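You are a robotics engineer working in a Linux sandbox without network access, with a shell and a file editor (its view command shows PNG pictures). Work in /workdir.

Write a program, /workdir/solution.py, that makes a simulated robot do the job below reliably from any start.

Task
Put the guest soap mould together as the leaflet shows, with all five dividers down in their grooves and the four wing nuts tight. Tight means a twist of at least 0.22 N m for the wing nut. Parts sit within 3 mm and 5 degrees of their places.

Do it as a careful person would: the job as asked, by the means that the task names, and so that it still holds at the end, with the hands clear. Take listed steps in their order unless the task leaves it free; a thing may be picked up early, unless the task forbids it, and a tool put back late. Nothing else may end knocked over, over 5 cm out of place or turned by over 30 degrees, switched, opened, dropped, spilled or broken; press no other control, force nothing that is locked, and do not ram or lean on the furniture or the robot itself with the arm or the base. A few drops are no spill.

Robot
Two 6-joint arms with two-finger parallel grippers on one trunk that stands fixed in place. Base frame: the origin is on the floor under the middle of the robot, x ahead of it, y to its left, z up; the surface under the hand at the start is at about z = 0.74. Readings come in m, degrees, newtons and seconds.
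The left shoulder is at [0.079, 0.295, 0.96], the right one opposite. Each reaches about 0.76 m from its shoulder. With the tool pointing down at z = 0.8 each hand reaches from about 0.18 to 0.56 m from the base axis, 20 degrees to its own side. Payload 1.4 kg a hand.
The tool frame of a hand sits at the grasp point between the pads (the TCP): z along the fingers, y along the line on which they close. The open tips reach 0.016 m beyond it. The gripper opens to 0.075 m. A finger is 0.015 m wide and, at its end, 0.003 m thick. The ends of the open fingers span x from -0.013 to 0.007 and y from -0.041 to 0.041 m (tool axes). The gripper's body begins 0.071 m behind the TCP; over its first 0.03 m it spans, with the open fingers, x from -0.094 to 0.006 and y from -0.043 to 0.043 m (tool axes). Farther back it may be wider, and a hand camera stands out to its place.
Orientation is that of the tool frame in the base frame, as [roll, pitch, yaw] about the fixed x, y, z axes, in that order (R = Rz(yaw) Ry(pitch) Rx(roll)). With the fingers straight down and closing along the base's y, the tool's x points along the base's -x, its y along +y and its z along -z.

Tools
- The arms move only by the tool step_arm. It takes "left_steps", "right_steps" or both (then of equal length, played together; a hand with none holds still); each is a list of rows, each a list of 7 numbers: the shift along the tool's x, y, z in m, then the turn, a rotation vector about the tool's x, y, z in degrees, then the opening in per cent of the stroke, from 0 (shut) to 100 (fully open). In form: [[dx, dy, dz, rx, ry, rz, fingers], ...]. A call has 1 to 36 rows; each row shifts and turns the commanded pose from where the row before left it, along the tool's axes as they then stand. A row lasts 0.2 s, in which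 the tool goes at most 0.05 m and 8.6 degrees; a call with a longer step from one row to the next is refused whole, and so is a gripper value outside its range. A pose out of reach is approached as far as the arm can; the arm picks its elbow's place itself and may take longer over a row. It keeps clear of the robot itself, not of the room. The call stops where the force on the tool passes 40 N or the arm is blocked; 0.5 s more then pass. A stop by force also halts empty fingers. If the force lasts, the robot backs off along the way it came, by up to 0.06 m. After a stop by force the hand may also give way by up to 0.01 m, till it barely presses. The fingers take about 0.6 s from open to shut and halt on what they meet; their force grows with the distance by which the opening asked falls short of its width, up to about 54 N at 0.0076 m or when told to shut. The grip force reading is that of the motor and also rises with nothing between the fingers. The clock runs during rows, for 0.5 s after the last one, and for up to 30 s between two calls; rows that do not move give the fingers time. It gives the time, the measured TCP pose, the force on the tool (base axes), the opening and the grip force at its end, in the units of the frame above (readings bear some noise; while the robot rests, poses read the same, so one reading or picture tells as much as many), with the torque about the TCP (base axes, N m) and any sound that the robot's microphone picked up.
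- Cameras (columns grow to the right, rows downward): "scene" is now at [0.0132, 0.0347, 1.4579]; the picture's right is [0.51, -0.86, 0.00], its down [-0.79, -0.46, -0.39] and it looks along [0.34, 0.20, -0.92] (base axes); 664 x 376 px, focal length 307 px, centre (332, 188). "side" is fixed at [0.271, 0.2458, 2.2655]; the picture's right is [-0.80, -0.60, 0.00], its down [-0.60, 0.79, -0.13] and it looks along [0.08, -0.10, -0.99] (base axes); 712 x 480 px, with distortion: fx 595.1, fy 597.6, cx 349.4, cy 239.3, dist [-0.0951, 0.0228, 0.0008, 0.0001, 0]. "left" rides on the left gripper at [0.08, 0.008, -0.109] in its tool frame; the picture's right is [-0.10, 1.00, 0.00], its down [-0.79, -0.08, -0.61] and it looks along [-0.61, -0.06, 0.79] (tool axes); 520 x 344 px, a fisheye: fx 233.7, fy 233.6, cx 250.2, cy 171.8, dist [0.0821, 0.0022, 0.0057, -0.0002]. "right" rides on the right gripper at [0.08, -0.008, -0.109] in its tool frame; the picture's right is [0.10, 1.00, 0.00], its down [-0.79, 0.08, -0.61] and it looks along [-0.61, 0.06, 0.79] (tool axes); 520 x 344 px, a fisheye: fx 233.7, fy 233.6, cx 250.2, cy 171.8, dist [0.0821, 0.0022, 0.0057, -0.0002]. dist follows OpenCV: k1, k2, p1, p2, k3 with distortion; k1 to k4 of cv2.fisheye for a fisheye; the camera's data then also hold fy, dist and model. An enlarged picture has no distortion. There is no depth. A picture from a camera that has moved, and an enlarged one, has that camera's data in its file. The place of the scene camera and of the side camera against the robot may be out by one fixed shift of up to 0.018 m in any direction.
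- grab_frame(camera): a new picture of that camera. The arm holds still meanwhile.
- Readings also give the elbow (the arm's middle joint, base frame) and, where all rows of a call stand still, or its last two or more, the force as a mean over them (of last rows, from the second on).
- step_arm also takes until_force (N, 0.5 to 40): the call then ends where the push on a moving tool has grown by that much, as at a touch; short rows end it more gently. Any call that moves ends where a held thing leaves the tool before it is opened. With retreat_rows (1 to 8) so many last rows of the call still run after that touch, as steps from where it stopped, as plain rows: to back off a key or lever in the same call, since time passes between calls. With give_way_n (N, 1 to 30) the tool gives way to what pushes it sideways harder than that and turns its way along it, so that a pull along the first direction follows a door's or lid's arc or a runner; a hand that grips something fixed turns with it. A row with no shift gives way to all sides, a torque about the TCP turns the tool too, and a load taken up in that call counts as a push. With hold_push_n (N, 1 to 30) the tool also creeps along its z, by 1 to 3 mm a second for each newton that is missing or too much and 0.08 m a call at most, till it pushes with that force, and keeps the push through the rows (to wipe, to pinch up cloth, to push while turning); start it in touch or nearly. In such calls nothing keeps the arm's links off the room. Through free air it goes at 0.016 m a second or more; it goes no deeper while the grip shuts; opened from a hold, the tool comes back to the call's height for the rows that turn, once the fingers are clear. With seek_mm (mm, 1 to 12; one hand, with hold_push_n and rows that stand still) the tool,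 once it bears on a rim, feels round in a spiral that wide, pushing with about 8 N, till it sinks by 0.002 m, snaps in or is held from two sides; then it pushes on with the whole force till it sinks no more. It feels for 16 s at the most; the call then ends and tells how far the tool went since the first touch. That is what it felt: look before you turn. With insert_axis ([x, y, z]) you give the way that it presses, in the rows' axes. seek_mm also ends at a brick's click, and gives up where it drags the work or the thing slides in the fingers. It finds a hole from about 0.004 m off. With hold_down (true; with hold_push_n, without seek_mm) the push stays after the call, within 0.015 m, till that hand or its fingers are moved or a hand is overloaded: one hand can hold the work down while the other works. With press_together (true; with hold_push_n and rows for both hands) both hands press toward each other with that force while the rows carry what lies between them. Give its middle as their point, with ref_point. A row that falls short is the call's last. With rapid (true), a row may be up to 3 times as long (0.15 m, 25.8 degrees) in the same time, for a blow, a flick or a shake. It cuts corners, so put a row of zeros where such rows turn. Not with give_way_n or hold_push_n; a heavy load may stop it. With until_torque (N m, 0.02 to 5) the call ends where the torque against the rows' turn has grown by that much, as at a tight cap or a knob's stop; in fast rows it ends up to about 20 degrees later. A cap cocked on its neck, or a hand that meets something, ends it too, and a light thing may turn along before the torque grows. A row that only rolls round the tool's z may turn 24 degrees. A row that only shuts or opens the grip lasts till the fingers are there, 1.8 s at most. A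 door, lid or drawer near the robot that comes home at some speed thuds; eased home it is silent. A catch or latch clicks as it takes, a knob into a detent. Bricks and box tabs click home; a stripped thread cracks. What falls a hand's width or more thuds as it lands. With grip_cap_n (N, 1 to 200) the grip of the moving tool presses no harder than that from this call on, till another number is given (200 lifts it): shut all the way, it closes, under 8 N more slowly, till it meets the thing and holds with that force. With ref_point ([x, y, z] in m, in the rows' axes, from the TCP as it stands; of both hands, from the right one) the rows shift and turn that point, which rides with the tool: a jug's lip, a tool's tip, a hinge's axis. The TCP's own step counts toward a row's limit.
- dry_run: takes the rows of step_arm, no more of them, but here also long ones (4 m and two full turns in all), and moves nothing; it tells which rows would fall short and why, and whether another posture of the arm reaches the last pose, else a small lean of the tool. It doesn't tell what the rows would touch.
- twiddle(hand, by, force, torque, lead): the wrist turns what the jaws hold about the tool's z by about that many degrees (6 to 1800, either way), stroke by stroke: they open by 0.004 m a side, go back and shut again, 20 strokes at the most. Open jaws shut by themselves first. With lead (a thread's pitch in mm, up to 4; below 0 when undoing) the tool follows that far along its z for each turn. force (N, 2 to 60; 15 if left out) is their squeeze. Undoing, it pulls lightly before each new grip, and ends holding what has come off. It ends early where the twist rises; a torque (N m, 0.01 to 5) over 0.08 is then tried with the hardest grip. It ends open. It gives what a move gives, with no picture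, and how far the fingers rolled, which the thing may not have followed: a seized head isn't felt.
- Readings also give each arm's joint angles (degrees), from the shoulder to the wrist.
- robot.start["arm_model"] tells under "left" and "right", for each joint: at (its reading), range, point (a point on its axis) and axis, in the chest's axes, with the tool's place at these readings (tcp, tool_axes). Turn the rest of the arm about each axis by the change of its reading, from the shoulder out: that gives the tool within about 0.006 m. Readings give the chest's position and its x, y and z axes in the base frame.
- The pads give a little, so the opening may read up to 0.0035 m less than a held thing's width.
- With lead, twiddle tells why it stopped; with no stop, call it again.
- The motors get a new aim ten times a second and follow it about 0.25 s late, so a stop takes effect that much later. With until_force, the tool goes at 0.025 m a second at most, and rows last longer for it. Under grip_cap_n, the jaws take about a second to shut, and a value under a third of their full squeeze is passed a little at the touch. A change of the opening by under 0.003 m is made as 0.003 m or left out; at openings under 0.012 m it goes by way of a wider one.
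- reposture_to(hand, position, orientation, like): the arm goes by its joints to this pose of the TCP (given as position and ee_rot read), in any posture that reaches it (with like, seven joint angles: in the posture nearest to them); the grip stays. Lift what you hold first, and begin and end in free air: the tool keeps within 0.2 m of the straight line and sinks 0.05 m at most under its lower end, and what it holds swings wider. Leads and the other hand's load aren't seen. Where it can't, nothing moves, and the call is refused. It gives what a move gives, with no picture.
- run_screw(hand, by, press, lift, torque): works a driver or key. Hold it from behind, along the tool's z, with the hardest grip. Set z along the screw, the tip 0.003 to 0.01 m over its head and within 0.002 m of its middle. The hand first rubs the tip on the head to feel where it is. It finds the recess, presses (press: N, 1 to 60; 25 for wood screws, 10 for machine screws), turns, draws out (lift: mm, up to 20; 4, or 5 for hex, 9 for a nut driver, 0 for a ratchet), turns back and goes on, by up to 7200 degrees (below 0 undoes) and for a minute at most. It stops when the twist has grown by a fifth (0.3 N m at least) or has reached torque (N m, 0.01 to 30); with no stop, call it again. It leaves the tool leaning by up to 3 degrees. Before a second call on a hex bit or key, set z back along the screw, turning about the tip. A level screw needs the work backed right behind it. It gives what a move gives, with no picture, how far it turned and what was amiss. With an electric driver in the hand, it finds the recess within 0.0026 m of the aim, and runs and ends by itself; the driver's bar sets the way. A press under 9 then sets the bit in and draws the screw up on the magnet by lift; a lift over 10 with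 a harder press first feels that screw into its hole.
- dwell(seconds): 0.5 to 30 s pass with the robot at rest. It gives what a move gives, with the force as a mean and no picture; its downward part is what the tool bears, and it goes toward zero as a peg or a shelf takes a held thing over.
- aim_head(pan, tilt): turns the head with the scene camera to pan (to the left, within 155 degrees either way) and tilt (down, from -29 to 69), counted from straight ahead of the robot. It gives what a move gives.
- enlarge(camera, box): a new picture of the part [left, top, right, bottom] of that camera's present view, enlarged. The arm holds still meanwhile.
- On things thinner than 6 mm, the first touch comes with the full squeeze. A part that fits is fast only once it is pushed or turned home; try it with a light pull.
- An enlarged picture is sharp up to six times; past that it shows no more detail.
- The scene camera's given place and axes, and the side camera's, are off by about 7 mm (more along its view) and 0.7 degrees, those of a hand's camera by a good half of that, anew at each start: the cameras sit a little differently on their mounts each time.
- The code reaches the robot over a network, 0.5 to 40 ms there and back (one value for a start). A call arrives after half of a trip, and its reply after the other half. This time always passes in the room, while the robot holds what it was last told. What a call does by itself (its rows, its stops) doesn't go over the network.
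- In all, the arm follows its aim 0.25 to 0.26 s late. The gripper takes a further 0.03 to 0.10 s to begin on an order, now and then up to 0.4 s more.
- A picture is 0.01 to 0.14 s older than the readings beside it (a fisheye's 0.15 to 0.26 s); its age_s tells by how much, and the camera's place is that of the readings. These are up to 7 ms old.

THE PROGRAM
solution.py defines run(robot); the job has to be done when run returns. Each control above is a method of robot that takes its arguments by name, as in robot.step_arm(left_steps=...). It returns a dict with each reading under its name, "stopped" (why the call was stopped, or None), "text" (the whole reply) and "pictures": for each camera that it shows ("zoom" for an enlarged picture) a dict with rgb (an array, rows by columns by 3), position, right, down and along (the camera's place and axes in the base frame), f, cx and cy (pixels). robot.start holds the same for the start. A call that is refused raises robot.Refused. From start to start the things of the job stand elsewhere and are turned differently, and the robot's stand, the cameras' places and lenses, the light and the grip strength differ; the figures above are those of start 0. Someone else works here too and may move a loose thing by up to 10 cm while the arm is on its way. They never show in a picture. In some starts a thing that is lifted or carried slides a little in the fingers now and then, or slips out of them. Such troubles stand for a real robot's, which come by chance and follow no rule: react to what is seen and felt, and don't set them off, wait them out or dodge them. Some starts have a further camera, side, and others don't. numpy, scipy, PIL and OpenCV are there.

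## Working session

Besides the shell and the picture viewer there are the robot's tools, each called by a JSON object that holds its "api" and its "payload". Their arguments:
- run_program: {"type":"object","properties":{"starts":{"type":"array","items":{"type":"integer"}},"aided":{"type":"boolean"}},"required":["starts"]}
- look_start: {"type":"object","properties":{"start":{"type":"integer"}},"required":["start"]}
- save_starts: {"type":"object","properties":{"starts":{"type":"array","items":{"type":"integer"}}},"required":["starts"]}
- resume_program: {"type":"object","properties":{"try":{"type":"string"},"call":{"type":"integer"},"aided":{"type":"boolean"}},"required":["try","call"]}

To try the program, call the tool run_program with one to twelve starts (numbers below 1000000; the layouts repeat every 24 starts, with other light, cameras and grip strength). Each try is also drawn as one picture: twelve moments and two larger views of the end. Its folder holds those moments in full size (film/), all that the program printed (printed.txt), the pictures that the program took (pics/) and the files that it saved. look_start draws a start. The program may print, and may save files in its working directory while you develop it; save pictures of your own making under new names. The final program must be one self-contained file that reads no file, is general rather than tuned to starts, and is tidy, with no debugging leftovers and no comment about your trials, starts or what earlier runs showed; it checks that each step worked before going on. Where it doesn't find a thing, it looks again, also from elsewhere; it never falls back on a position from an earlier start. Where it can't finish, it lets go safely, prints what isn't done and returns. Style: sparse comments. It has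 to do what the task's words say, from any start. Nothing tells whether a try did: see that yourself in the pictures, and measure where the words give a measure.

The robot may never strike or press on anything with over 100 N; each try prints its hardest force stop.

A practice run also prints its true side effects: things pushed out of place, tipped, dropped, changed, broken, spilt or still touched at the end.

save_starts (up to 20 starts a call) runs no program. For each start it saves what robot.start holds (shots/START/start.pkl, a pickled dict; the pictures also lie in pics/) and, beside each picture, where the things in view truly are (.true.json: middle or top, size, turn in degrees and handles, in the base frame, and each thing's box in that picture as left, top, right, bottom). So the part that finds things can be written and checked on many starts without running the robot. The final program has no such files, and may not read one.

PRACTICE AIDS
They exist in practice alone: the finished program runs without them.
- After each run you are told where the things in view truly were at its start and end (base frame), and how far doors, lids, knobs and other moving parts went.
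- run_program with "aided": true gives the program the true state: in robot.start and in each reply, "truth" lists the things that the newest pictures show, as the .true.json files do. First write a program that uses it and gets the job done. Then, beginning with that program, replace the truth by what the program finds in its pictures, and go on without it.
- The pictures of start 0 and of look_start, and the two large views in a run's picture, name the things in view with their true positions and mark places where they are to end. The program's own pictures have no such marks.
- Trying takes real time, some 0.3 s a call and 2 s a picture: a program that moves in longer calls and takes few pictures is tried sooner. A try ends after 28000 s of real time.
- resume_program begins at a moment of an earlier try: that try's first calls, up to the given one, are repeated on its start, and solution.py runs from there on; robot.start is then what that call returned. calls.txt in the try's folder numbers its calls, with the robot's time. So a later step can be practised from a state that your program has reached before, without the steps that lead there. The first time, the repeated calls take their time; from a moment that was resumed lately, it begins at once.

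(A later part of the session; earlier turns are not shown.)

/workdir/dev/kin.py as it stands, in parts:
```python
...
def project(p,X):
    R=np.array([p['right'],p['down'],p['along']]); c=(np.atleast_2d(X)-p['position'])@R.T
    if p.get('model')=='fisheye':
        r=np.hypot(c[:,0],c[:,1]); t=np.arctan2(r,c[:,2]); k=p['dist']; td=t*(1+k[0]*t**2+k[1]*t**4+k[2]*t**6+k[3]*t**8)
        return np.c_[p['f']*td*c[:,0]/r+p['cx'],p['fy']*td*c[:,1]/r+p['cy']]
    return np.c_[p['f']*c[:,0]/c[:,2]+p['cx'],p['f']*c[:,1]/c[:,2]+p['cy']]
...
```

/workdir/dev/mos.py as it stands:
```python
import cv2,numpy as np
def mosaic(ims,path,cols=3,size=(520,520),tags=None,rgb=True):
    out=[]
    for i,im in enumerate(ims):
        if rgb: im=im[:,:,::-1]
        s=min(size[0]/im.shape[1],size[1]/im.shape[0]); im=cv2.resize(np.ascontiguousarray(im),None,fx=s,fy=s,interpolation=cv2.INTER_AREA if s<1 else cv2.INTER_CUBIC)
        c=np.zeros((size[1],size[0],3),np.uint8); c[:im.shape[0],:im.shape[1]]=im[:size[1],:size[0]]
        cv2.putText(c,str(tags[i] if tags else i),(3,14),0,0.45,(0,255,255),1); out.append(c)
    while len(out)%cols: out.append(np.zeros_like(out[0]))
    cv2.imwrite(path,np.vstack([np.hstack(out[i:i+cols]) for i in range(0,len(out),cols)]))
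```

{"api": "run_program", "payload": {"starts": [0,1,2,3,4,5,6,7,8,9,10,11]}}

```text
start 0: the program ran to its end; ended at 158 s after 113 calls; force stops 0; side effects: none; picture: runs/012_start0/film.png
truly, at the start (base frame, m): mould base middle [0.442, 0.121, 0.783], turned -95.0 degrees; long mould wall middle [0.577, 0.408, 0.761], turned 26.0 degrees; short mould wall middle [0.306, 0.439, 0.761], turned -172.0 degrees; clamp bar middle [0.252, 0.156, 0.747], turned -87.0 degrees; long mould wall middle [0.32, 0.311, 0.761], turned 173.0 degrees; short mould wall middle [0.288, 0.5, 0.761], turned 3.0 degrees; clamp bar middle [0.307, 0.13, 0.747], turned -89.0 degrees; long divider middle [0.501, -0.039, 0.771], turned -1.0 degrees; long divider middle [0.5, -0.074, 0.771], turned -1.0 degrees; short divider middle [0.5, -0.109, 0.771], turned -1.0 degrees; short divider middle [0.499, -0.144, 0.771], turned -1.0 degrees; short divider middle [0.499, -0.179, 0.771], turned -1.0 degrees; wing nut middle [0.361, -0.067, 0.749], turned 155.0 degrees; wing nut middle [0.355, -0.139, 0.749], turned -99.0 degrees; wing nut middle [0.581, 0.019, 0.749], turned -132.0 degrees; wing nut middle [0.294, -0.086, 0.749], turned -4.0 degrees
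truly, at the end (base frame, m): mould base middle [0.442, 0.121, 0.783], turned -95.0 degrees; long mould wall middle [0.577, 0.408, 0.761], turned 26.0 degrees; short mould wall middle [0.306, 0.439, 0.761], turned -172.0 degrees; clamp bar middle [0.252, 0.156, 0.747], turned -87.0 degrees; long mould wall middle [0.32, 0.311, 0.761], turned 173.0 degrees; short mould wall middle [0.288, 0.5, 0.761], turned 3.0 degrees; clamp bar middle [0.307, 0.13, 0.747], turned -89.0 degrees; long divider middle [0.501, -0.039, 0.771], turned -1.0 degrees; long divider middle [0.5, -0.074, 0.771], turned -1.0 degrees; short divider middle [0.5, -0.109, 0.771], turned -1.0 degrees; short divider middle [0.499, -0.144, 0.771], turned -1.0 degrees; short divider middle [0.499, -0.179, 0.771], turned -1.0 degrees; wing nut middle [0.361, -0.067, 0.749], turned 155.0 degrees; wing nut middle [0.355, -0.139, 0.749], turned -99.0 degrees; wing nut middle [0.581, 0.019, 0.749], turned -132.0 degrees; wing nut middle [0.294, -0.086, 0.749], turned -4.0 degrees

start 1: the program ran to its end; ended at 8 s after 13 calls; force stops 0; side effects: none; picture: runs/012_start1/film.png
truly, at the start (base frame, m): mould base middle [0.564, 0.087, 0.783], turned 92.0 degrees; long mould wall middle [0.42, 0.265, 0.761], turned -178.0 degrees; short mould wall middle [0.335, 0.435, 0.761], turned -73.0 degrees; clamp bar middle [0.33, 0.109, 0.747], turned 99.0 degrees; long mould wall middle [0.535, 0.307, 0.761], turned 180.0 degrees; short mould wall middle [0.672, 0.401, 0.761], turned -88.0 degrees; clamp bar middle [0.407, 0.132, 0.747], turned -77.0 degrees; long divider middle [0.539, -0.121, 0.771], turned 2.0 degrees; long divider middle [0.54, -0.156, 0.771], turned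 2.0 degrees; short divider middle [0.541, -0.191, 0.771], turned 2.0 degrees; short divider middle [0.542, -0.226, 0.771], turned 2.0 degrees; short divider middle [0.543, -0.261, 0.771], turned 2.0 degrees; wing nut middle [0.431, -0.076, 0.749], turned -50.0 degrees; wing nut middle [0.357, -0.051, 0.749], turned 69.0 degrees; wing nut middle [0.71, -0.075, 0.749], turned -23.0 degrees; wing nut middle [0.386, -0.199, 0.749], turned -77.0 degrees
truly, at the end (base frame, m): mould base middle [0.564, 0.087, 0.783], turned 92.0 degrees; long mould wall middle [0.42, 0.265, 0.761], turned -178.0 degrees; short mould wall middle [0.335, 0.435, 0.761], turned -73.0 degrees; clamp bar middle [0.33, 0.109, 0.747], turned 99.0 degrees; long mould wall middle [0.535, 0.307, 0.761], turned 180.0 degrees; short mould wall middle [0.672, 0.401, 0.761], turned -88.0 degrees; clamp bar middle [0.407, 0.132, 0.747], turned -77.0 degrees; long divider middle [0.539, -0.121, 0.771], turned 2.0 degrees; long divider middle [0.54, -0.156, 0.771], turned 2.0 degrees; short divider middle [0.541, -0.191, 0.771], turned 2.0 degrees; short divider middle [0.542, -0.226, 0.771], turned 2.0 degrees; short divider middle [0.543, -0.261, 0.771], turned 2.0 degrees; wing nut middle [0.431, -0.076, 0.749], turned -50.0 degrees; wing nut middle [0.357, -0.051, 0.749], turned 69.0 degrees; wing nut middle [0.71, -0.075, 0.749], turned -23.0 degrees; wing nut middle [0.386, -0.199, 0.749], turned -77.0 degrees

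start 2: the program ran to its end; ended at 167 s after 113 calls; force stops 0; side effects: none; picture: runs/012_start2/film.png
truly, at the start (base frame, m): mould base middle [0.484, 0.087, 0.783], turned 82.0 degrees; long mould wall middle [0.449, 0.258, 0.761], turned -177.0 degrees; short mould wall middle [0.371, 0.422, 0.761], turned 168.0 degrees; clamp bar middle [0.243, -0.068, 0.747], turned -93.0 degrees; long mould wall middle [0.42, 0.322, 0.761], turned 170.0 degrees; short mould wall middle [0.212, 0.289, 0.761], turned -86.0 degrees; clamp bar middle [0.313, 0.113, 0.747], turned -101.0 degrees; long divider middle [0.436, -0.12, 0.771], turned 23.0 degrees; long divider middle [0.449, -0.153, 0.771], turned 23.0 degrees; short divider middle [0.463, -0.185, 0.771], turned 23.0 degrees; short divider middle [0.477, -0.217, 0.771], turned 23.0 degrees; short divider middle [0.49, -0.249, 0.771], turned 23.0 degrees; wing nut middle [0.363, -0.241, 0.749], turned 96.0 degrees; wing nut middle [0.32, -0.106, 0.749], turned 104.0 degrees; wing nut middle [0.305, -0.159, 0.749], turned -120.0 degrees; wing nut middle [0.261, -0.24, 0.749], turned -97.0 degrees
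truly, at the end (base frame, m): mould base middle [0.484, 0.087, 0.783], turned 82.0 degrees; long mould wall middle [0.449, 0.258, 0.761], turned -177.0 degrees; short mould wall middle [0.371, 0.422, 0.761], turned 168.0 degrees; clamp bar middle [0.243, -0.068, 0.747], turned -93.0 degrees; long mould wall middle [0.42, 0.322, 0.761], turned 170.0 degrees; short mould wall middle [0.212, 0.289, 0.761], turned -86.0 degrees; clamp bar middle [0.313, 0.113, 0.747], turned -101.0 degrees; long divider middle [0.436, -0.12, 0.771], turned 23.0 degrees; long divider middle [0.449, -0.153, 0.771], turned 23.0 degrees; short divider middle [0.463, -0.185, 0.771], turned 23.0 degrees; short divider middle [0.477, -0.217, 0.771], turned 23.0 degrees; short divider middle [0.49, -0.249, 0.771], turned 23.0 degrees; wing nut middle [0.363, -0.241, 0.749], turned 96.0 degrees; wing nut middle [0.32, -0.106, 0.749], turned 104.0 degrees; wing nut middle [0.305, -0.159, 0.749], turned -120.0 degrees; wing nut middle [0.261, -0.24, 0.749], turned -97.0 degrees

start 3: the program ran to its end; ended at 9 s after 13 calls; force stops 0; side effects: none; picture: runs/012_start3/film.png
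truly, at the start (base frame, m): mould base middle [0.539, 0.166, 0.783], turned -85.0 degrees; long mould wall middle [0.507, 0.356, 0.761], turned 7.0 degrees; short mould wall middle [0.296, 0.401, 0.761], turned 95.0 degrees; clamp bar middle [0.282, 0.173, 0.747], turned -81.0 degrees; long mould wall middle [0.485, 0.407, 0.761], turned 180.0 degrees; short mould wall middle [0.389, 0.497, 0.761], turned -147.0 degrees; clamp bar middle [0.372, 0.183, 0.747], turned -88.0 degrees; long divider middle [0.552, -0.016, 0.771], turned 4.0 degrees; long divider middle [0.554, -0.051, 0.771], turned 4.0 degrees; short divider middle [0.556, -0.085, 0.771], turned 4.0 degrees; short divider middle [0.559, -0.12, 0.771], turned 4.0 degrees; short divider middle [0.561, -0.155, 0.771], turned 4.0 degrees; wing nut middle [0.31, -0.149, 0.749], turned -130.0 degrees; wing nut middle [0.267, -0.022, 0.749], turned 165.0 degrees; wing nut middle [0.365, -0.027, 0.749], turned -93.0 degrees; wing nut middle [0.386, -0.159, 0.749], turned 76.0 degrees
truly, at the end (base frame, m): mould base middle [0.539, 0.166, 0.783], turned -85.0 degrees; long mould wall middle [0.507, 0.356, 0.761], turned 7.0 degrees; short mould wall middle [0.296, 0.401, 0.761], turned 95.0 degrees; clamp bar middle [0.282, 0.173, 0.747], turned -81.0 degrees; long mould wall middle [0.485, 0.407, 0.761], turned 180.0 degrees; short mould wall middle [0.389, 0.497, 0.761], turned -147.0 degrees; clamp bar middle [0.372, 0.183, 0.747], turned -88.0 degrees; long divider middle [0.552, -0.016, 0.771], turned 4.0 degrees; long divider middle [0.554, -0.051, 0.771], turned 4.0 degrees; short divider middle [0.556, -0.085, 0.771], turned 4.0 degrees; short divider middle [0.559, -0.12, 0.771], turned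 4.0 degrees; short divider middle [0.561, -0.155, 0.771], turned 4.0 degrees; wing nut middle [0.31, -0.149, 0.749], turned -130.0 degrees; wing nut middle [0.267, -0.022, 0.749], turned 165.0 degrees; wing nut middle [0.365, -0.027, 0.749], turned -93.0 degrees; wing nut middle [0.386, -0.159, 0.749], turned 76.0 degrees

start 4: the program ran to its end; ended at 163 s after 113 calls; force stops 0; side effects: none; picture: runs/012_start4/film.png
truly, at the start (base frame, m): mould base middle [0.436, 0.146, 0.783], turned -90.0 degrees; long mould wall middle [0.434, 0.305, 0.761], turned -176.0 degrees; short mould wall middle [0.381, 0.431, 0.761], turned -179.0 degrees; clamp bar middle [0.231, 0.109, 0.747], turned -83.0 degrees; long mould wall middle [0.43, 0.368, 0.761], turned 171.0 degrees; short mould wall middle [0.237, 0.297, 0.761], turned -50.0 degrees; clamp bar middle [0.3, 0.135, 0.747], turned -95.0 degrees; long divider middle [0.496, -0.048, 0.771], turned -12.0 degrees; long divider middle [0.488, -0.082, 0.771], turned -12.0 degrees; short divider middle [0.481, -0.117, 0.771], turned -12.0 degrees; short divider middle [0.474, -0.151, 0.771], turned -12.0 degrees; short divider middle [0.467, -0.185, 0.771], turned -12.0 degrees; wing nut middle [0.233, -0.114, 0.749], turned -91.0 degrees; wing nut middle [0.363, -0.106, 0.749], turned 141.0 degrees; wing nut middle [0.567, 0.007, 0.749], turned 149.0 degrees; wing nut middle [0.331, -0.011, 0.749], turned -87.0 degrees
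truly, at the end (base frame, m): mould base middle [0.436, 0.146, 0.783], turned -90.0 degrees; long mould wall middle [0.434, 0.305, 0.761], turned -176.0 degrees; short mould wall middle [0.381, 0.431, 0.761], turned -179.0 degrees; clamp bar middle [0.231, 0.109, 0.747], turned -83.0 degrees; long mould wall middle [0.43, 0.368, 0.761], turned 171.0 degrees; short mould wall middle [0.237, 0.297, 0.761], turned -50.0 degrees; clamp bar middle [0.3, 0.135, 0.747], turned -95.0 degrees; long divider middle [0.496, -0.048, 0.771], turned -12.0 degrees; long divider middle [0.488, -0.082, 0.771], turned -12.0 degrees; short divider middle [0.481, -0.117, 0.771], turned -12.0 degrees; short divider middle [0.474, -0.151, 0.771], turned -12.0 degrees; short divider middle [0.467, -0.185, 0.771], turned -12.0 degrees; wing nut middle [0.233, -0.114, 0.749], turned -91.0 degrees; wing nut middle [0.363, -0.106, 0.749], turned 141.0 degrees; wing nut middle [0.567, 0.007, 0.749], turned 149.0 degrees; wing nut middle [0.331, -0.011, 0.749], turned -87.0 degrees

start 5: the program ran to its end; ended at 7 s after 13 calls; force stops 0; side effects: none; picture: runs/012_start5/film.png
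truly, at the start (base frame, m): mould base middle [0.524, 0.009, 0.783], turned -3.0 degrees; long mould wall middle [0.478, 0.196, 0.761], turned 173.0 degrees; short mould wall middle [0.3, 0.37, 0.761], turned 49.0 degrees; clamp bar middle [0.294, 0.058, 0.747], turned -99.0 degrees; long mould wall middle [0.497, 0.262, 0.761], turned 180.0 degrees; short mould wall middle [0.644, 0.305, 0.761], turned 173.0 degrees; clamp bar middle [0.357, 0.03, 0.747], turned -89.0 degrees; long divider middle [0.456, -0.127, 0.771], turned -16.0 degrees; long divider middle [0.447, -0.161, 0.771], turned -16.0 degrees; short divider middle [0.437, -0.194, 0.771], turned -16.0 degrees; short divider middle [0.427, -0.228, 0.771], turned -16.0 degrees; short divider middle [0.417, -0.261, 0.771], turned -16.0 degrees; wing nut middle [0.316, -0.172, 0.749], turned -27.0 degrees; wing nut middle [0.33, -0.1, 0.749], turned 37.0 degrees; wing nut middle [0.29, 0.259, 0.749], turned 0.0 degrees; wing nut middle [0.271, -0.24, 0.749], turned -2.0 degrees
truly, at the end (base frame, m): mould base middle [0.524, 0.009, 0.783], turned -3.0 degrees; long mould wall middle [0.478, 0.196, 0.761], turned 173.0 degrees; short mould wall middle [0.3, 0.37, 0.761], turned 49.0 degrees; clamp bar middle [0.294, 0.058, 0.747], turned -99.0 degrees; long mould wall middle [0.497, 0.262, 0.761], turned 180.0 degrees; short mould wall middle [0.644, 0.305, 0.761], turned 173.0 degrees; clamp bar middle [0.357, 0.03, 0.747], turned -89.0 degrees; long divider middle [0.456, -0.127, 0.771], turned -16.0 degrees; long divider middle [0.447, -0.161, 0.771], turned -16.0 degrees; short divider middle [0.437, -0.194, 0.771], turned -16.0 degrees; short divider middle [0.427, -0.228, 0.771], turned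 -16.0 degrees; short divider middle [0.417, -0.261, 0.771], turned -16.0 degrees; wing nut middle [0.316, -0.172, 0.749], turned -27.0 degrees; wing nut middle [0.33, -0.1, 0.749], turned 37.0 degrees; wing nut middle [0.29, 0.259, 0.749], turned 0.0 degrees; wing nut middle [0.271, -0.24, 0.749], turned -2.0 degrees

start 6: the program ran to its end; ended at 7 s after 13 calls; force stops 0; side effects: none; picture: runs/012_start6/film.png
truly, at the start (base frame, m): mould base middle [0.531, 0.188, 0.783], turned -88.0 degrees; long mould wall middle [0.427, 0.367, 0.761], turned 4.0 degrees; short mould wall middle [0.376, 0.513, 0.761], turned -177.0 degrees; clamp bar middle [0.338, 0.218, 0.747], turned -102.0 degrees; long mould wall middle [0.48, 0.427, 0.761], turned 175.0 degrees; short mould wall middle [0.66, 0.211, 0.761], turned 97.0 degrees; clamp bar middle [0.405, 0.194, 0.747], turned -88.0 degrees; long divider middle [0.594, -0.009, 0.771], turned -6.0 degrees; long divider middle [0.59, -0.044, 0.771], turned -6.0 degrees; short divider middle [0.587, -0.079, 0.771], turned -6.0 degrees; short divider middle [0.583, -0.114, 0.771], turned -6.0 degrees; short divider middle [0.58, -0.149, 0.771], turned -6.0 degrees; wing nut middle [0.326, 0.012, 0.749], turned 153.0 degrees; wing nut middle [0.319, -0.089, 0.749], turned 74.0 degrees; wing nut middle [0.356, -0.087, 0.749], turned -93.0 degrees; wing nut middle [0.387, 0.004, 0.749], turned 73.0 degrees
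truly, at the end (base frame, m): mould base middle [0.531, 0.188, 0.783], turned -88.0 degrees; long mould wall middle [0.427, 0.367, 0.761], turned 4.0 degrees; short mould wall middle [0.376, 0.513, 0.761], turned -177.0 degrees; clamp bar middle [0.338, 0.218, 0.747], turned -102.0 degrees; long mould wall middle [0.48, 0.427, 0.761], turned 175.0 degrees; short mould wall middle [0.66, 0.211, 0.761], turned 97.0 degrees; clamp bar middle [0.405, 0.194, 0.747], turned -88.0 degrees; long divider middle [0.594, -0.009, 0.771], turned -6.0 degrees; long divider middle [0.59, -0.044, 0.771], turned -6.0 degrees; short divider middle [0.587, -0.079, 0.771], turned -6.0 degrees; short divider middle [0.583, -0.114, 0.771], turned -6.0 degrees; short divider middle [0.58, -0.149, 0.771], turned -6.0 degrees; wing nut middle [0.326, 0.012, 0.749], turned 153.0 degrees; wing nut middle [0.319, -0.089, 0.749], turned 74.0 degrees; wing nut middle [0.356, -0.087, 0.749], turned -93.0 degrees; wing nut middle [0.387, 0.004, 0.749], turned 73.0 degrees

start 7: the program ran to its end; ended at 7 s after 13 calls; force stops 0; side effects: none; picture: runs/012_start7/film.png
truly, at the start (base frame, m): mould base middle [0.588, 0.244, 0.783], turned 90.0 degrees; long mould wall middle [0.546, 0.411, 0.761], turned -174.0 degrees; short mould wall middle [0.468, 0.612, 0.761], turned 8.0 degrees; clamp bar middle [0.386, 0.194, 0.747], turned -140.0 degrees; long mould wall middle [0.528, 0.496, 0.761], turned 174.0 degrees; short mould wall middle [0.375, 0.558, 0.761], turned 0.0 degrees; clamp bar middle [0.34, 0.421, 0.747], turned -84.0 degrees; long divider middle [0.544, 0.081, 0.771], turned 2.0 degrees; long divider middle [0.545, 0.046, 0.771], turned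 2.0 degrees; short divider middle [0.546, 0.011, 0.771], turned 2.0 degrees; short divider middle [0.547, -0.024, 0.771], turned 2.0 degrees; short divider middle [0.548, -0.059, 0.771], turned 2.0 degrees; wing nut middle [0.36, 0.025, 0.749], turned -158.0 degrees; wing nut middle [0.411, -0.099, 0.749], turned 36.0 degrees; wing nut middle [0.379, -0.041, 0.749], turned 96.0 degrees; wing nut middle [0.342, -0.111, 0.749], turned 21.0 degrees
truly, at the end (base frame, m): mould base middle [0.588, 0.244, 0.783], turned 90.0 degrees; long mould wall middle [0.546, 0.411, 0.761], turned -174.0 degrees; short mould wall middle [0.468, 0.612, 0.761], turned 8.0 degrees; clamp bar middle [0.386, 0.194, 0.747], turned -140.0 degrees; long mould wall middle [0.528, 0.496, 0.761], turned 174.0 degrees; short mould wall middle [0.375, 0.558, 0.761], turned 0.0 degrees; clamp bar middle [0.34, 0.421, 0.747], turned -84.0 degrees; long divider middle [0.544, 0.081, 0.771], turned 2.0 degrees; long divider middle [0.545, 0.046, 0.771], turned 2.0 degrees; short divider middle [0.546, 0.011, 0.771], turned 2.0 degrees; short divider middle [0.547, -0.024, 0.771], turned 2.0 degrees; short divider middle [0.548, -0.059, 0.771], turned 2.0 degrees; wing nut middle [0.36, 0.025, 0.749], turned -158.0 degrees; wing nut middle [0.411, -0.099, 0.749], turned 36.0 degrees; wing nut middle [0.379, -0.041, 0.749], turned 96.0 degrees; wing nut middle [0.342, -0.111, 0.749], turned 21.0 degrees

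start 8: the program ran to its end; ended at 9 s after 13 calls; force stops 0; side effects: none; picture: runs/012_start8/film.png
truly, at the start (base frame, m): mould base middle [0.576, 0.012, 0.783], turned -88.0 degrees; long mould wall middle [0.554, 0.212, 0.761], turned -179.0 degrees; short mould wall middle [0.342, 0.342, 0.761], turned -81.0 degrees; clamp bar middle [0.348, 0.036, 0.747], turned -88.0 degrees; long mould wall middle [0.538, 0.265, 0.761], turned 180.0 degrees; short mould wall middle [0.52, 0.366, 0.761], turned -117.0 degrees; clamp bar middle [0.428, 0.02, 0.747], turned -88.0 degrees; long divider middle [0.578, -0.149, 0.771], turned 2.0 degrees; long divider middle [0.579, -0.184, 0.771], turned 2.0 degrees; short divider middle [0.581, -0.219, 0.771], turned 2.0 degrees; short divider middle [0.582, -0.254, 0.771], turned 2.0 degrees; short divider middle [0.584, -0.289, 0.771], turned 2.0 degrees; wing nut middle [0.354, -0.263, 0.749], turned -68.0 degrees; wing nut middle [0.427, -0.261, 0.749], turned 31.0 degrees; wing nut middle [0.459, -0.158, 0.749], turned -93.0 degrees; wing nut middle [0.351, -0.15, 0.749], turned -91.0 degrees
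truly, at the end (base frame, m): mould base middle [0.576, 0.012, 0.783], turned -88.0 degrees; long mould wall middle [0.554, 0.212, 0.761], turned -179.0 degrees; short mould wall middle [0.342, 0.342, 0.761], turned -81.0 degrees; clamp bar middle [0.348, 0.036, 0.747], turned -88.0 degrees; long mould wall middle [0.538, 0.265, 0.761], turned 180.0 degrees; short mould wall middle [0.52, 0.366, 0.761], turned -117.0 degrees; clamp bar middle [0.428, 0.02, 0.747], turned -88.0 degrees; long divider middle [0.578, -0.149, 0.771], turned 2.0 degrees; long divider middle [0.579, -0.184, 0.771], turned 2.0 degrees; short divider middle [0.581, -0.219, 0.771], turned 2.0 degrees; short divider middle [0.582, -0.254, 0.771], turned 2.0 degrees; short divider middle [0.584, -0.289, 0.771], turned 2.0 degrees; wing nut middle [0.354, -0.263, 0.749], turned -68.0 degrees; wing nut middle [0.427, -0.261, 0.749], turned 31.0 degrees; wing nut middle [0.459, -0.158, 0.749], turned -93.0 degrees; wing nut middle [0.351, -0.15, 0.749], turned -91.0 degrees

start 9: the program ran to its end; ended at 8 s after 13 calls; force stops 0; side effects: none; picture: runs/012_start9/film.png
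truly, at the start (base frame, m): mould base middle [0.531, 0.077, 0.783], turned -91.0 degrees; long mould wall middle [0.515, 0.251, 0.761], turned -180.0 degrees; short mould wall middle [0.343, 0.408, 0.761], turned 61.0 degrees; clamp bar middle [0.273, 0.0, 0.747], turned -90.0 degrees; long mould wall middle [0.512, 0.29, 0.761], turned -179.0 degrees; short mould wall middle [0.463, 0.407, 0.761], turned -25.0 degrees; clamp bar middle [0.373, 0.136, 0.747], turned -85.0 degrees; long divider middle [0.5, -0.079, 0.771], turned -1.0 degrees; long divider middle [0.5, -0.114, 0.771], turned -1.0 degrees; short divider middle [0.499, -0.149, 0.771], turned -1.0 degrees; short divider middle [0.499, -0.184, 0.771], turned -1.0 degrees; short divider middle [0.498, -0.219, 0.771], turned -1.0 degrees; wing nut middle [0.296, -0.119, 0.749], turned 157.0 degrees; wing nut middle [0.278, -0.202, 0.749], turned -163.0 degrees; wing nut middle [0.332, -0.057, 0.749], turned 151.0 degrees; wing nut middle [0.727, -0.108, 0.749], turned 9.0 degrees
truly, at the end (base frame, m): mould base middle [0.531, 0.077, 0.783], turned -91.0 degrees; long mould wall middle [0.515, 0.251, 0.761], turned -180.0 degrees; short mould wall middle [0.343, 0.408, 0.761], turned 61.0 degrees; clamp bar middle [0.273, 0.0, 0.747], turned -90.0 degrees; long mould wall middle [0.512, 0.29, 0.761], turned -179.0 degrees; short mould wall middle [0.463, 0.407, 0.761], turned -25.0 degrees; clamp bar middle [0.373, 0.136, 0.747], turned -85.0 degrees; long divider middle [0.5, -0.079, 0.771], turned -1.0 degrees; long divider middle [0.5, -0.114, 0.771], turned -1.0 degrees; short divider middle [0.499, -0.149, 0.771], turned -1.0 degrees; short divider middle [0.499, -0.184, 0.771], turned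 -1.0 degrees; short divider middle [0.498, -0.219, 0.771], turned -1.0 degrees; wing nut middle [0.296, -0.119, 0.749], turned 157.0 degrees; wing nut middle [0.278, -0.202, 0.749], turned -163.0 degrees; wing nut middle [0.332, -0.057, 0.749], turned 151.0 degrees; wing nut middle [0.727, -0.108, 0.749], turned 9.0 degrees

start 10: the program ran to its end; ended at 7 s after 13 calls; force stops 0; side effects: none; picture: runs/012_start10/film.png
truly, at the start (base frame, m): mould base middle [0.499, 0.115, 0.783], turned -88.0 degrees; long mould wall middle [0.479, 0.307, 0.761], turned 177.0 degrees; short mould wall middle [0.339, 0.491, 0.761], turned -152.0 degrees; clamp bar middle [0.302, 0.162, 0.747], turned -93.0 degrees; long mould wall middle [0.499, 0.355, 0.761], turned 178.0 degrees; short mould wall middle [0.499, 0.444, 0.761], turned -172.0 degrees; clamp bar middle [0.361, 0.103, 0.747], turned -93.0 degrees; long divider middle [0.54, -0.066, 0.771], turned 3.0 degrees; long divider middle [0.542, -0.101, 0.771], turned 3.0 degrees; short divider middle [0.543, -0.136, 0.771], turned 3.0 degrees; short divider middle [0.545, -0.171, 0.771], turned 3.0 degrees; short divider middle [0.547, -0.206, 0.771], turned 3.0 degrees; wing nut middle [0.249, 0.142, 0.749], turned 110.0 degrees; wing nut middle [0.377, -0.107, 0.749], turned -135.0 degrees; wing nut middle [0.636, 0.063, 0.749], turned -97.0 degrees; wing nut middle [0.379, -0.044, 0.749], turned 168.0 degrees
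truly, at the end (base frame, m): mould base middle [0.499, 0.115, 0.783], turned -88.0 degrees; long mould wall middle [0.479, 0.307, 0.761], turned 177.0 degrees; short mould wall middle [0.339, 0.491, 0.761], turned -152.0 degrees; clamp bar middle [0.302, 0.162, 0.747], turned -93.0 degrees; long mould wall middle [0.499, 0.355, 0.761], turned 178.0 degrees; short mould wall middle [0.499, 0.444, 0.761], turned -172.0 degrees; clamp bar middle [0.361, 0.103, 0.747], turned -93.0 degrees; long divider middle [0.54, -0.066, 0.771], turned 3.0 degrees; long divider middle [0.542, -0.101, 0.771], turned 3.0 degrees; short divider middle [0.543, -0.136, 0.771], turned 3.0 degrees; short divider middle [0.545, -0.171, 0.771], turned 3.0 degrees; short divider middle [0.547, -0.206, 0.771], turned 3.0 degrees; wing nut middle [0.249, 0.142, 0.749], turned 110.0 degrees; wing nut middle [0.377, -0.107, 0.749], turned -135.0 degrees; wing nut middle [0.636, 0.063, 0.749], turned -97.0 degrees; wing nut middle [0.379, -0.044, 0.749], turned 168.0 degrees

start 11: the program ran to its end; ended at 7 s after 13 calls; force stops 0; side effects: none; picture: runs/012_start11/film.png
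truly, at the start (base frame, m): mould base middle [0.515, 0.081, 0.783], turned -86.0 degrees; long mould wall middle [0.42, 0.254, 0.761], turned 7.0 degrees; short mould wall middle [0.369, 0.366, 0.761], turned 123.0 degrees; clamp bar middle [0.264, 0.07, 0.747], turned -90.0 degrees; long mould wall middle [0.621, 0.32, 0.761], turned -179.0 degrees; short mould wall middle [0.547, 0.36, 0.761], turned -174.0 degrees; clamp bar middle [0.37, -0.005, 0.747], turned -103.0 degrees; long divider middle [0.528, -0.104, 0.771], turned 5.0 degrees; long divider middle [0.531, -0.138, 0.771], turned 5.0 degrees; short divider middle [0.534, -0.173, 0.771], turned 5.0 degrees; short divider middle [0.537, -0.208, 0.771], turned 5.0 degrees; short divider middle [0.54, -0.243, 0.771], turned 5.0 degrees; wing nut middle [0.311, -0.245, 0.749], turned 24.0 degrees; wing nut middle [0.307, -0.094, 0.749], turned -111.0 degrees; wing nut middle [0.319, -0.181, 0.749], turned 55.0 degrees; wing nut middle [0.366, -0.265, 0.749], turned -172.0 degrees
truly, at the end (base frame, m): mould base middle [0.515, 0.081, 0.783], turned -86.0 degrees; long mould wall middle [0.42, 0.254, 0.761], turned 7.0 degrees; short mould wall middle [0.369, 0.366, 0.761], turned 123.0 degrees; clamp bar middle [0.264, 0.07, 0.747], turned -90.0 degrees; long mould wall middle [0.621, 0.32, 0.761], turned -179.0 degrees; short mould wall middle [0.547, 0.36, 0.761], turned -174.0 degrees; clamp bar middle [0.37, -0.005, 0.747], turned -103.0 degrees; long divider middle [0.528, -0.104, 0.771], turned 5.0 degrees; long divider middle [0.531, -0.138, 0.771], turned 5.0 degrees; short divider middle [0.534, -0.173, 0.771], turned 5.0 degrees; short divider middle [0.537, -0.208, 0.771], turned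 5.0 degrees; short divider middle [0.54, -0.243, 0.771], turned 5.0 degrees; wing nut middle [0.311, -0.245, 0.749], turned 24.0 degrees; wing nut middle [0.307, -0.094, 0.749], turned -111.0 degrees; wing nut middle [0.319, -0.181, 0.749], turned 55.0 degrees; wing nut middle [0.366, -0.265, 0.749], turned -172.0 degrees
```

```bash
cd /workdir; cat > dev/top.py <<'E'
import sys,pickle,json,glob
sys.path.insert(0,'/workdir/dev')
from kin import *
def truth(s):
    T={}
    for f in glob.glob(f'/workdir/shots/{s%24}/pics/*.true.json'):
        for t in json.load(open(f))['things']: T[(t['name'],tuple(t['centre']))]=t
    return [T[k] for k in sorted(T)]
def topview(tiles,z=0.74,res=0.002,xr=(0.1,0.9),yr=(-0.45,0.75)):
    xs=np.arange(xr[1],xr[0],-res); ys=np.arange(yr[1],yr[0],-res)
    X,Y=np.meshgrid(xs,ys,indexing='ij'); P=np.c_[X.ravel(),Y.ravel(),np.full(X.size,z)]
    out=np.zeros(X.shape+(3,),np.uint8)
    for p in tiles:
        uv=project(p,P).reshape(X.shape+(2,)).astype(np.float32); h,w=p['rgb'].shape[:2]
        m=(uv[...,0]>=0)&(uv[...,0]<=w-1)&(uv[...,1]>=0)&(uv[...,1]<=h-1)
        out[m]=cv2.remap(p['rgb'],uv[...,0],uv[...,1],cv2.INTER_LINEAR)[m]
    return out
if __name__=='__main__':
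    from mos import mosaic
    ims=[];S=list(map(int,sys.argv[1:]))
    for s in S:
        d=pickle.load(open(f'/workdir/data/survey{s}.pkl','rb')); im=topview(d['tiles'])
        for y in (0.3,-0.3): cv2.circle(im,(int((0.75-y)/0.002),int((0.9-0.06)/0.002)),int(0.46/0.002),(255,0,0),1)
        ims.append(im)
    mosaic(ims,'/workdir/pics/a.png',cols=3,size=(600,400),tags=S)
E
python3 dev/top.py 0 1 2 3 4 5 6 7 8 9 10 11
```

```text
(no output)
```

View /workdir/pics/a.png

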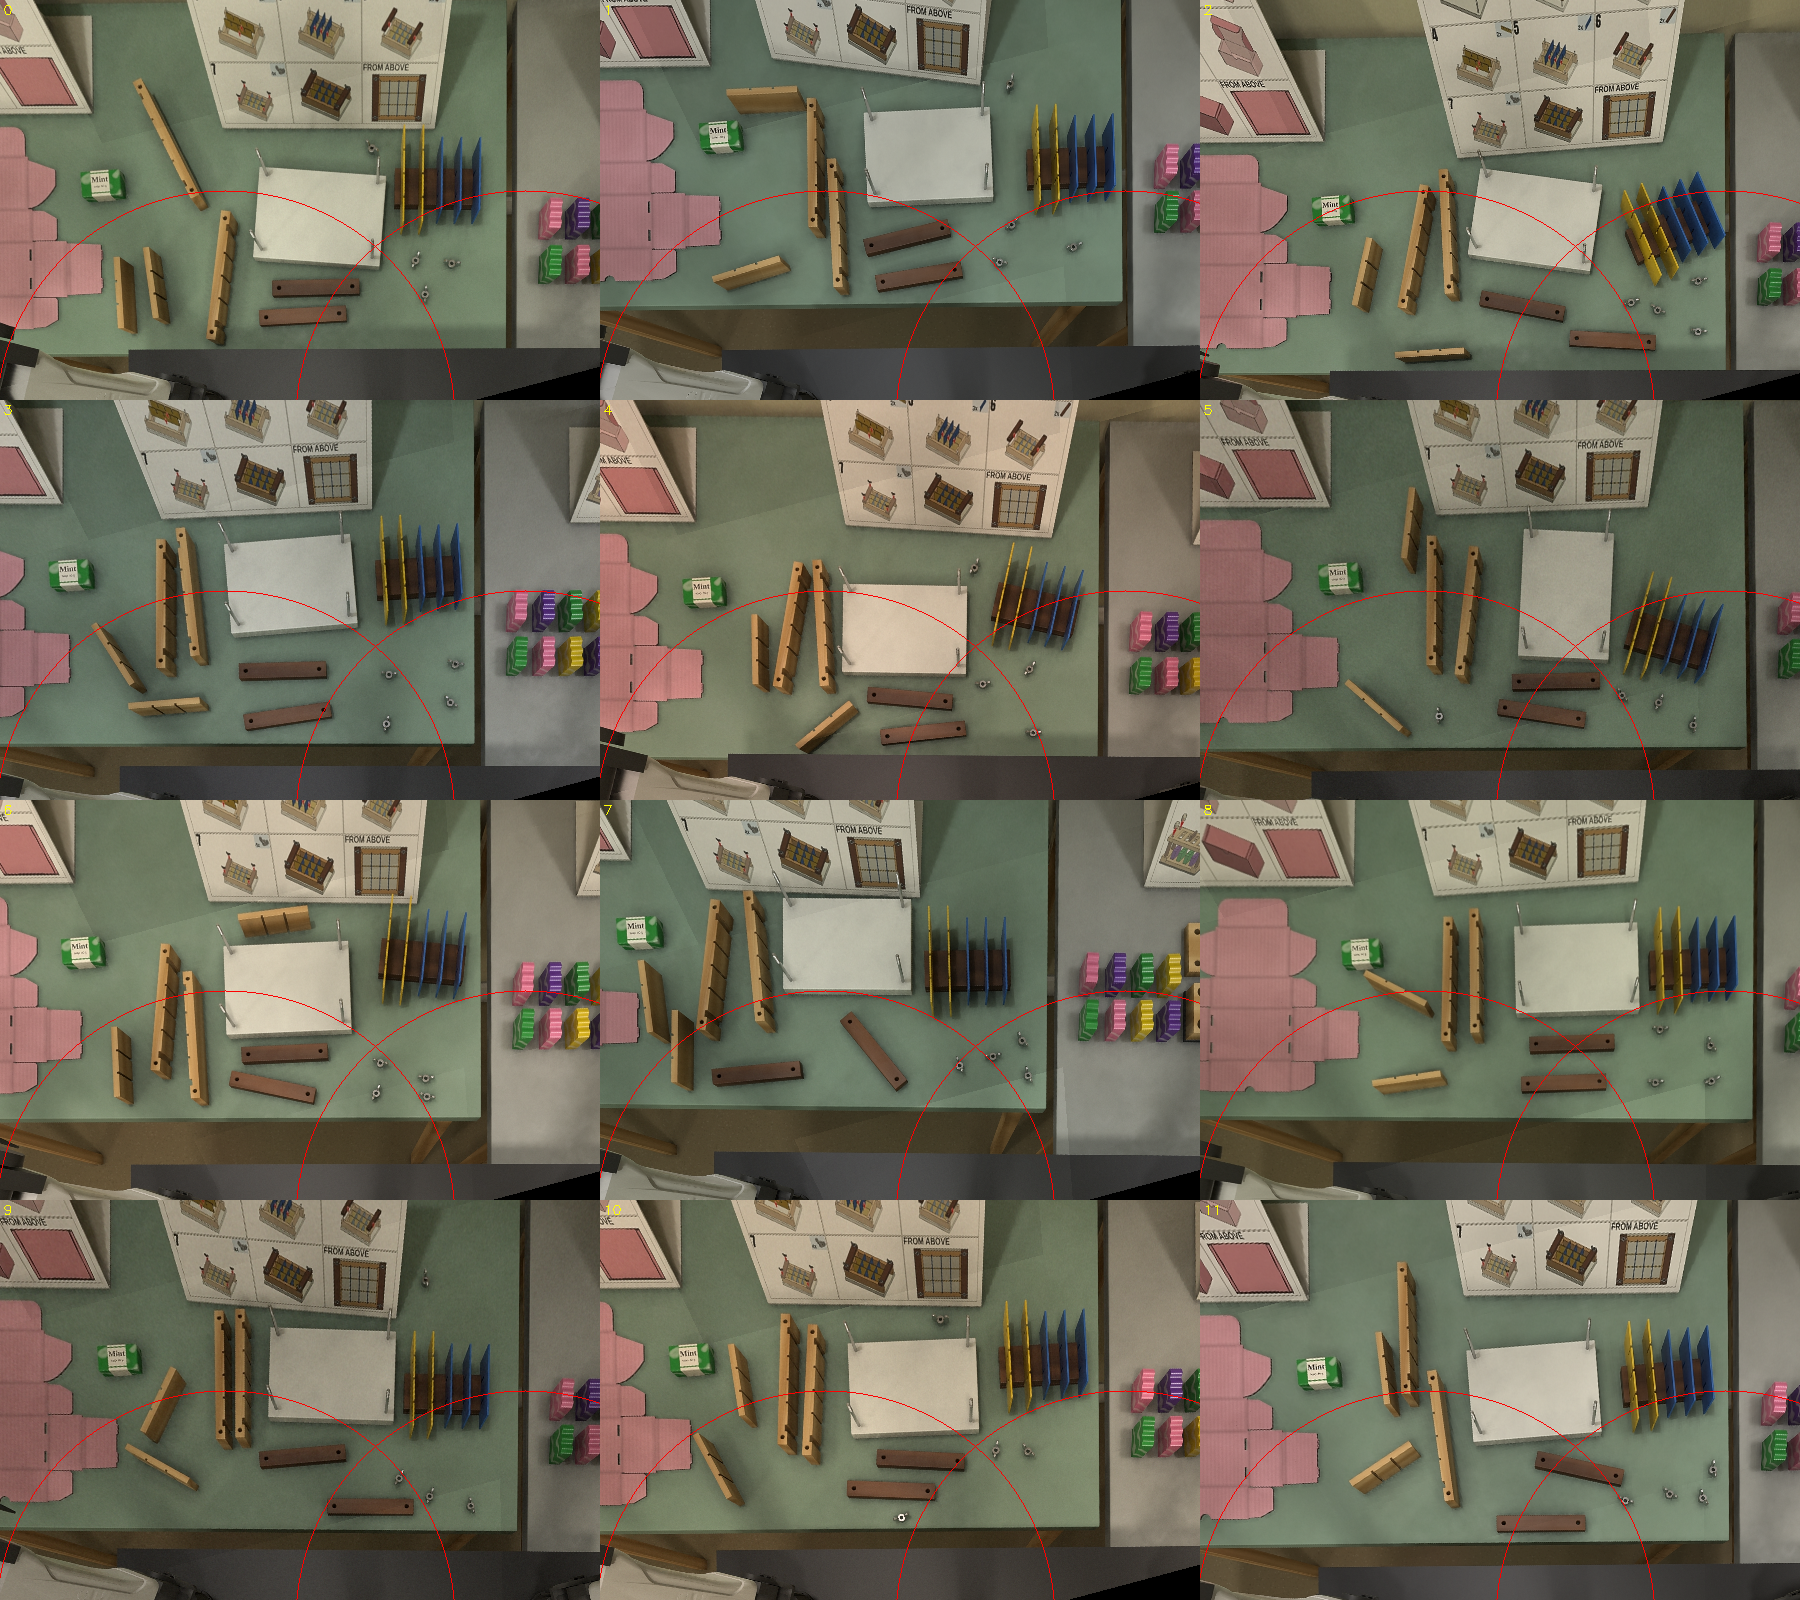

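```bash
cd /workdir
cat > dev/col.py <<'E'
import sys,pickle
sys.path.insert(0,'/workdir/dev')
from top import *
ims=[]
for s in (0,2,4,3,5,9):
    d=pickle.load(open(f'/workdir/data/survey{s}.pkl','rb'))
    srcs=[topview(d['tiles'],xr=(0.2,0.65),yr=(-0.3,0.55),res=0.001)]
    if d['hand']: srcs+=[np.vstack([h[3]['rgb'] for h in d['hand'] if h[0]==k]) for k in ('left','right')]
    for im in srcs:
        l=np.log(cv2.GaussianBlur(im.astype(np.float32),(0,0),1.0)+4)
        a=l[...,0]-l[...,1]; b=l[...,2]-l[...,1]
        H,_,_=np.histogram2d(b.ravel(),a.ravel(),bins=(300,180),range=((-2,1),(-0.9,0.9)))
        H=np.log1p(H); H=cv2.applyColorMap((255*H/H.max()).astype(np.uint8),cv2.COLORMAP_TURBO)
        for v in np.arange(-2,1,0.5): H[int(round((v+2)*100)),::3]=255
        for v in (-0.5,0,0.5): H[::3,int(round((v+0.9)*100))]=255
        ims.append(H[::-1])
from mos import mosaic
mosaic(ims,'/workdir/pics/a.png',cols=6,size=(216,360),rgb=False)
E
python3 dev/col.py
```

```text
(no output)
```

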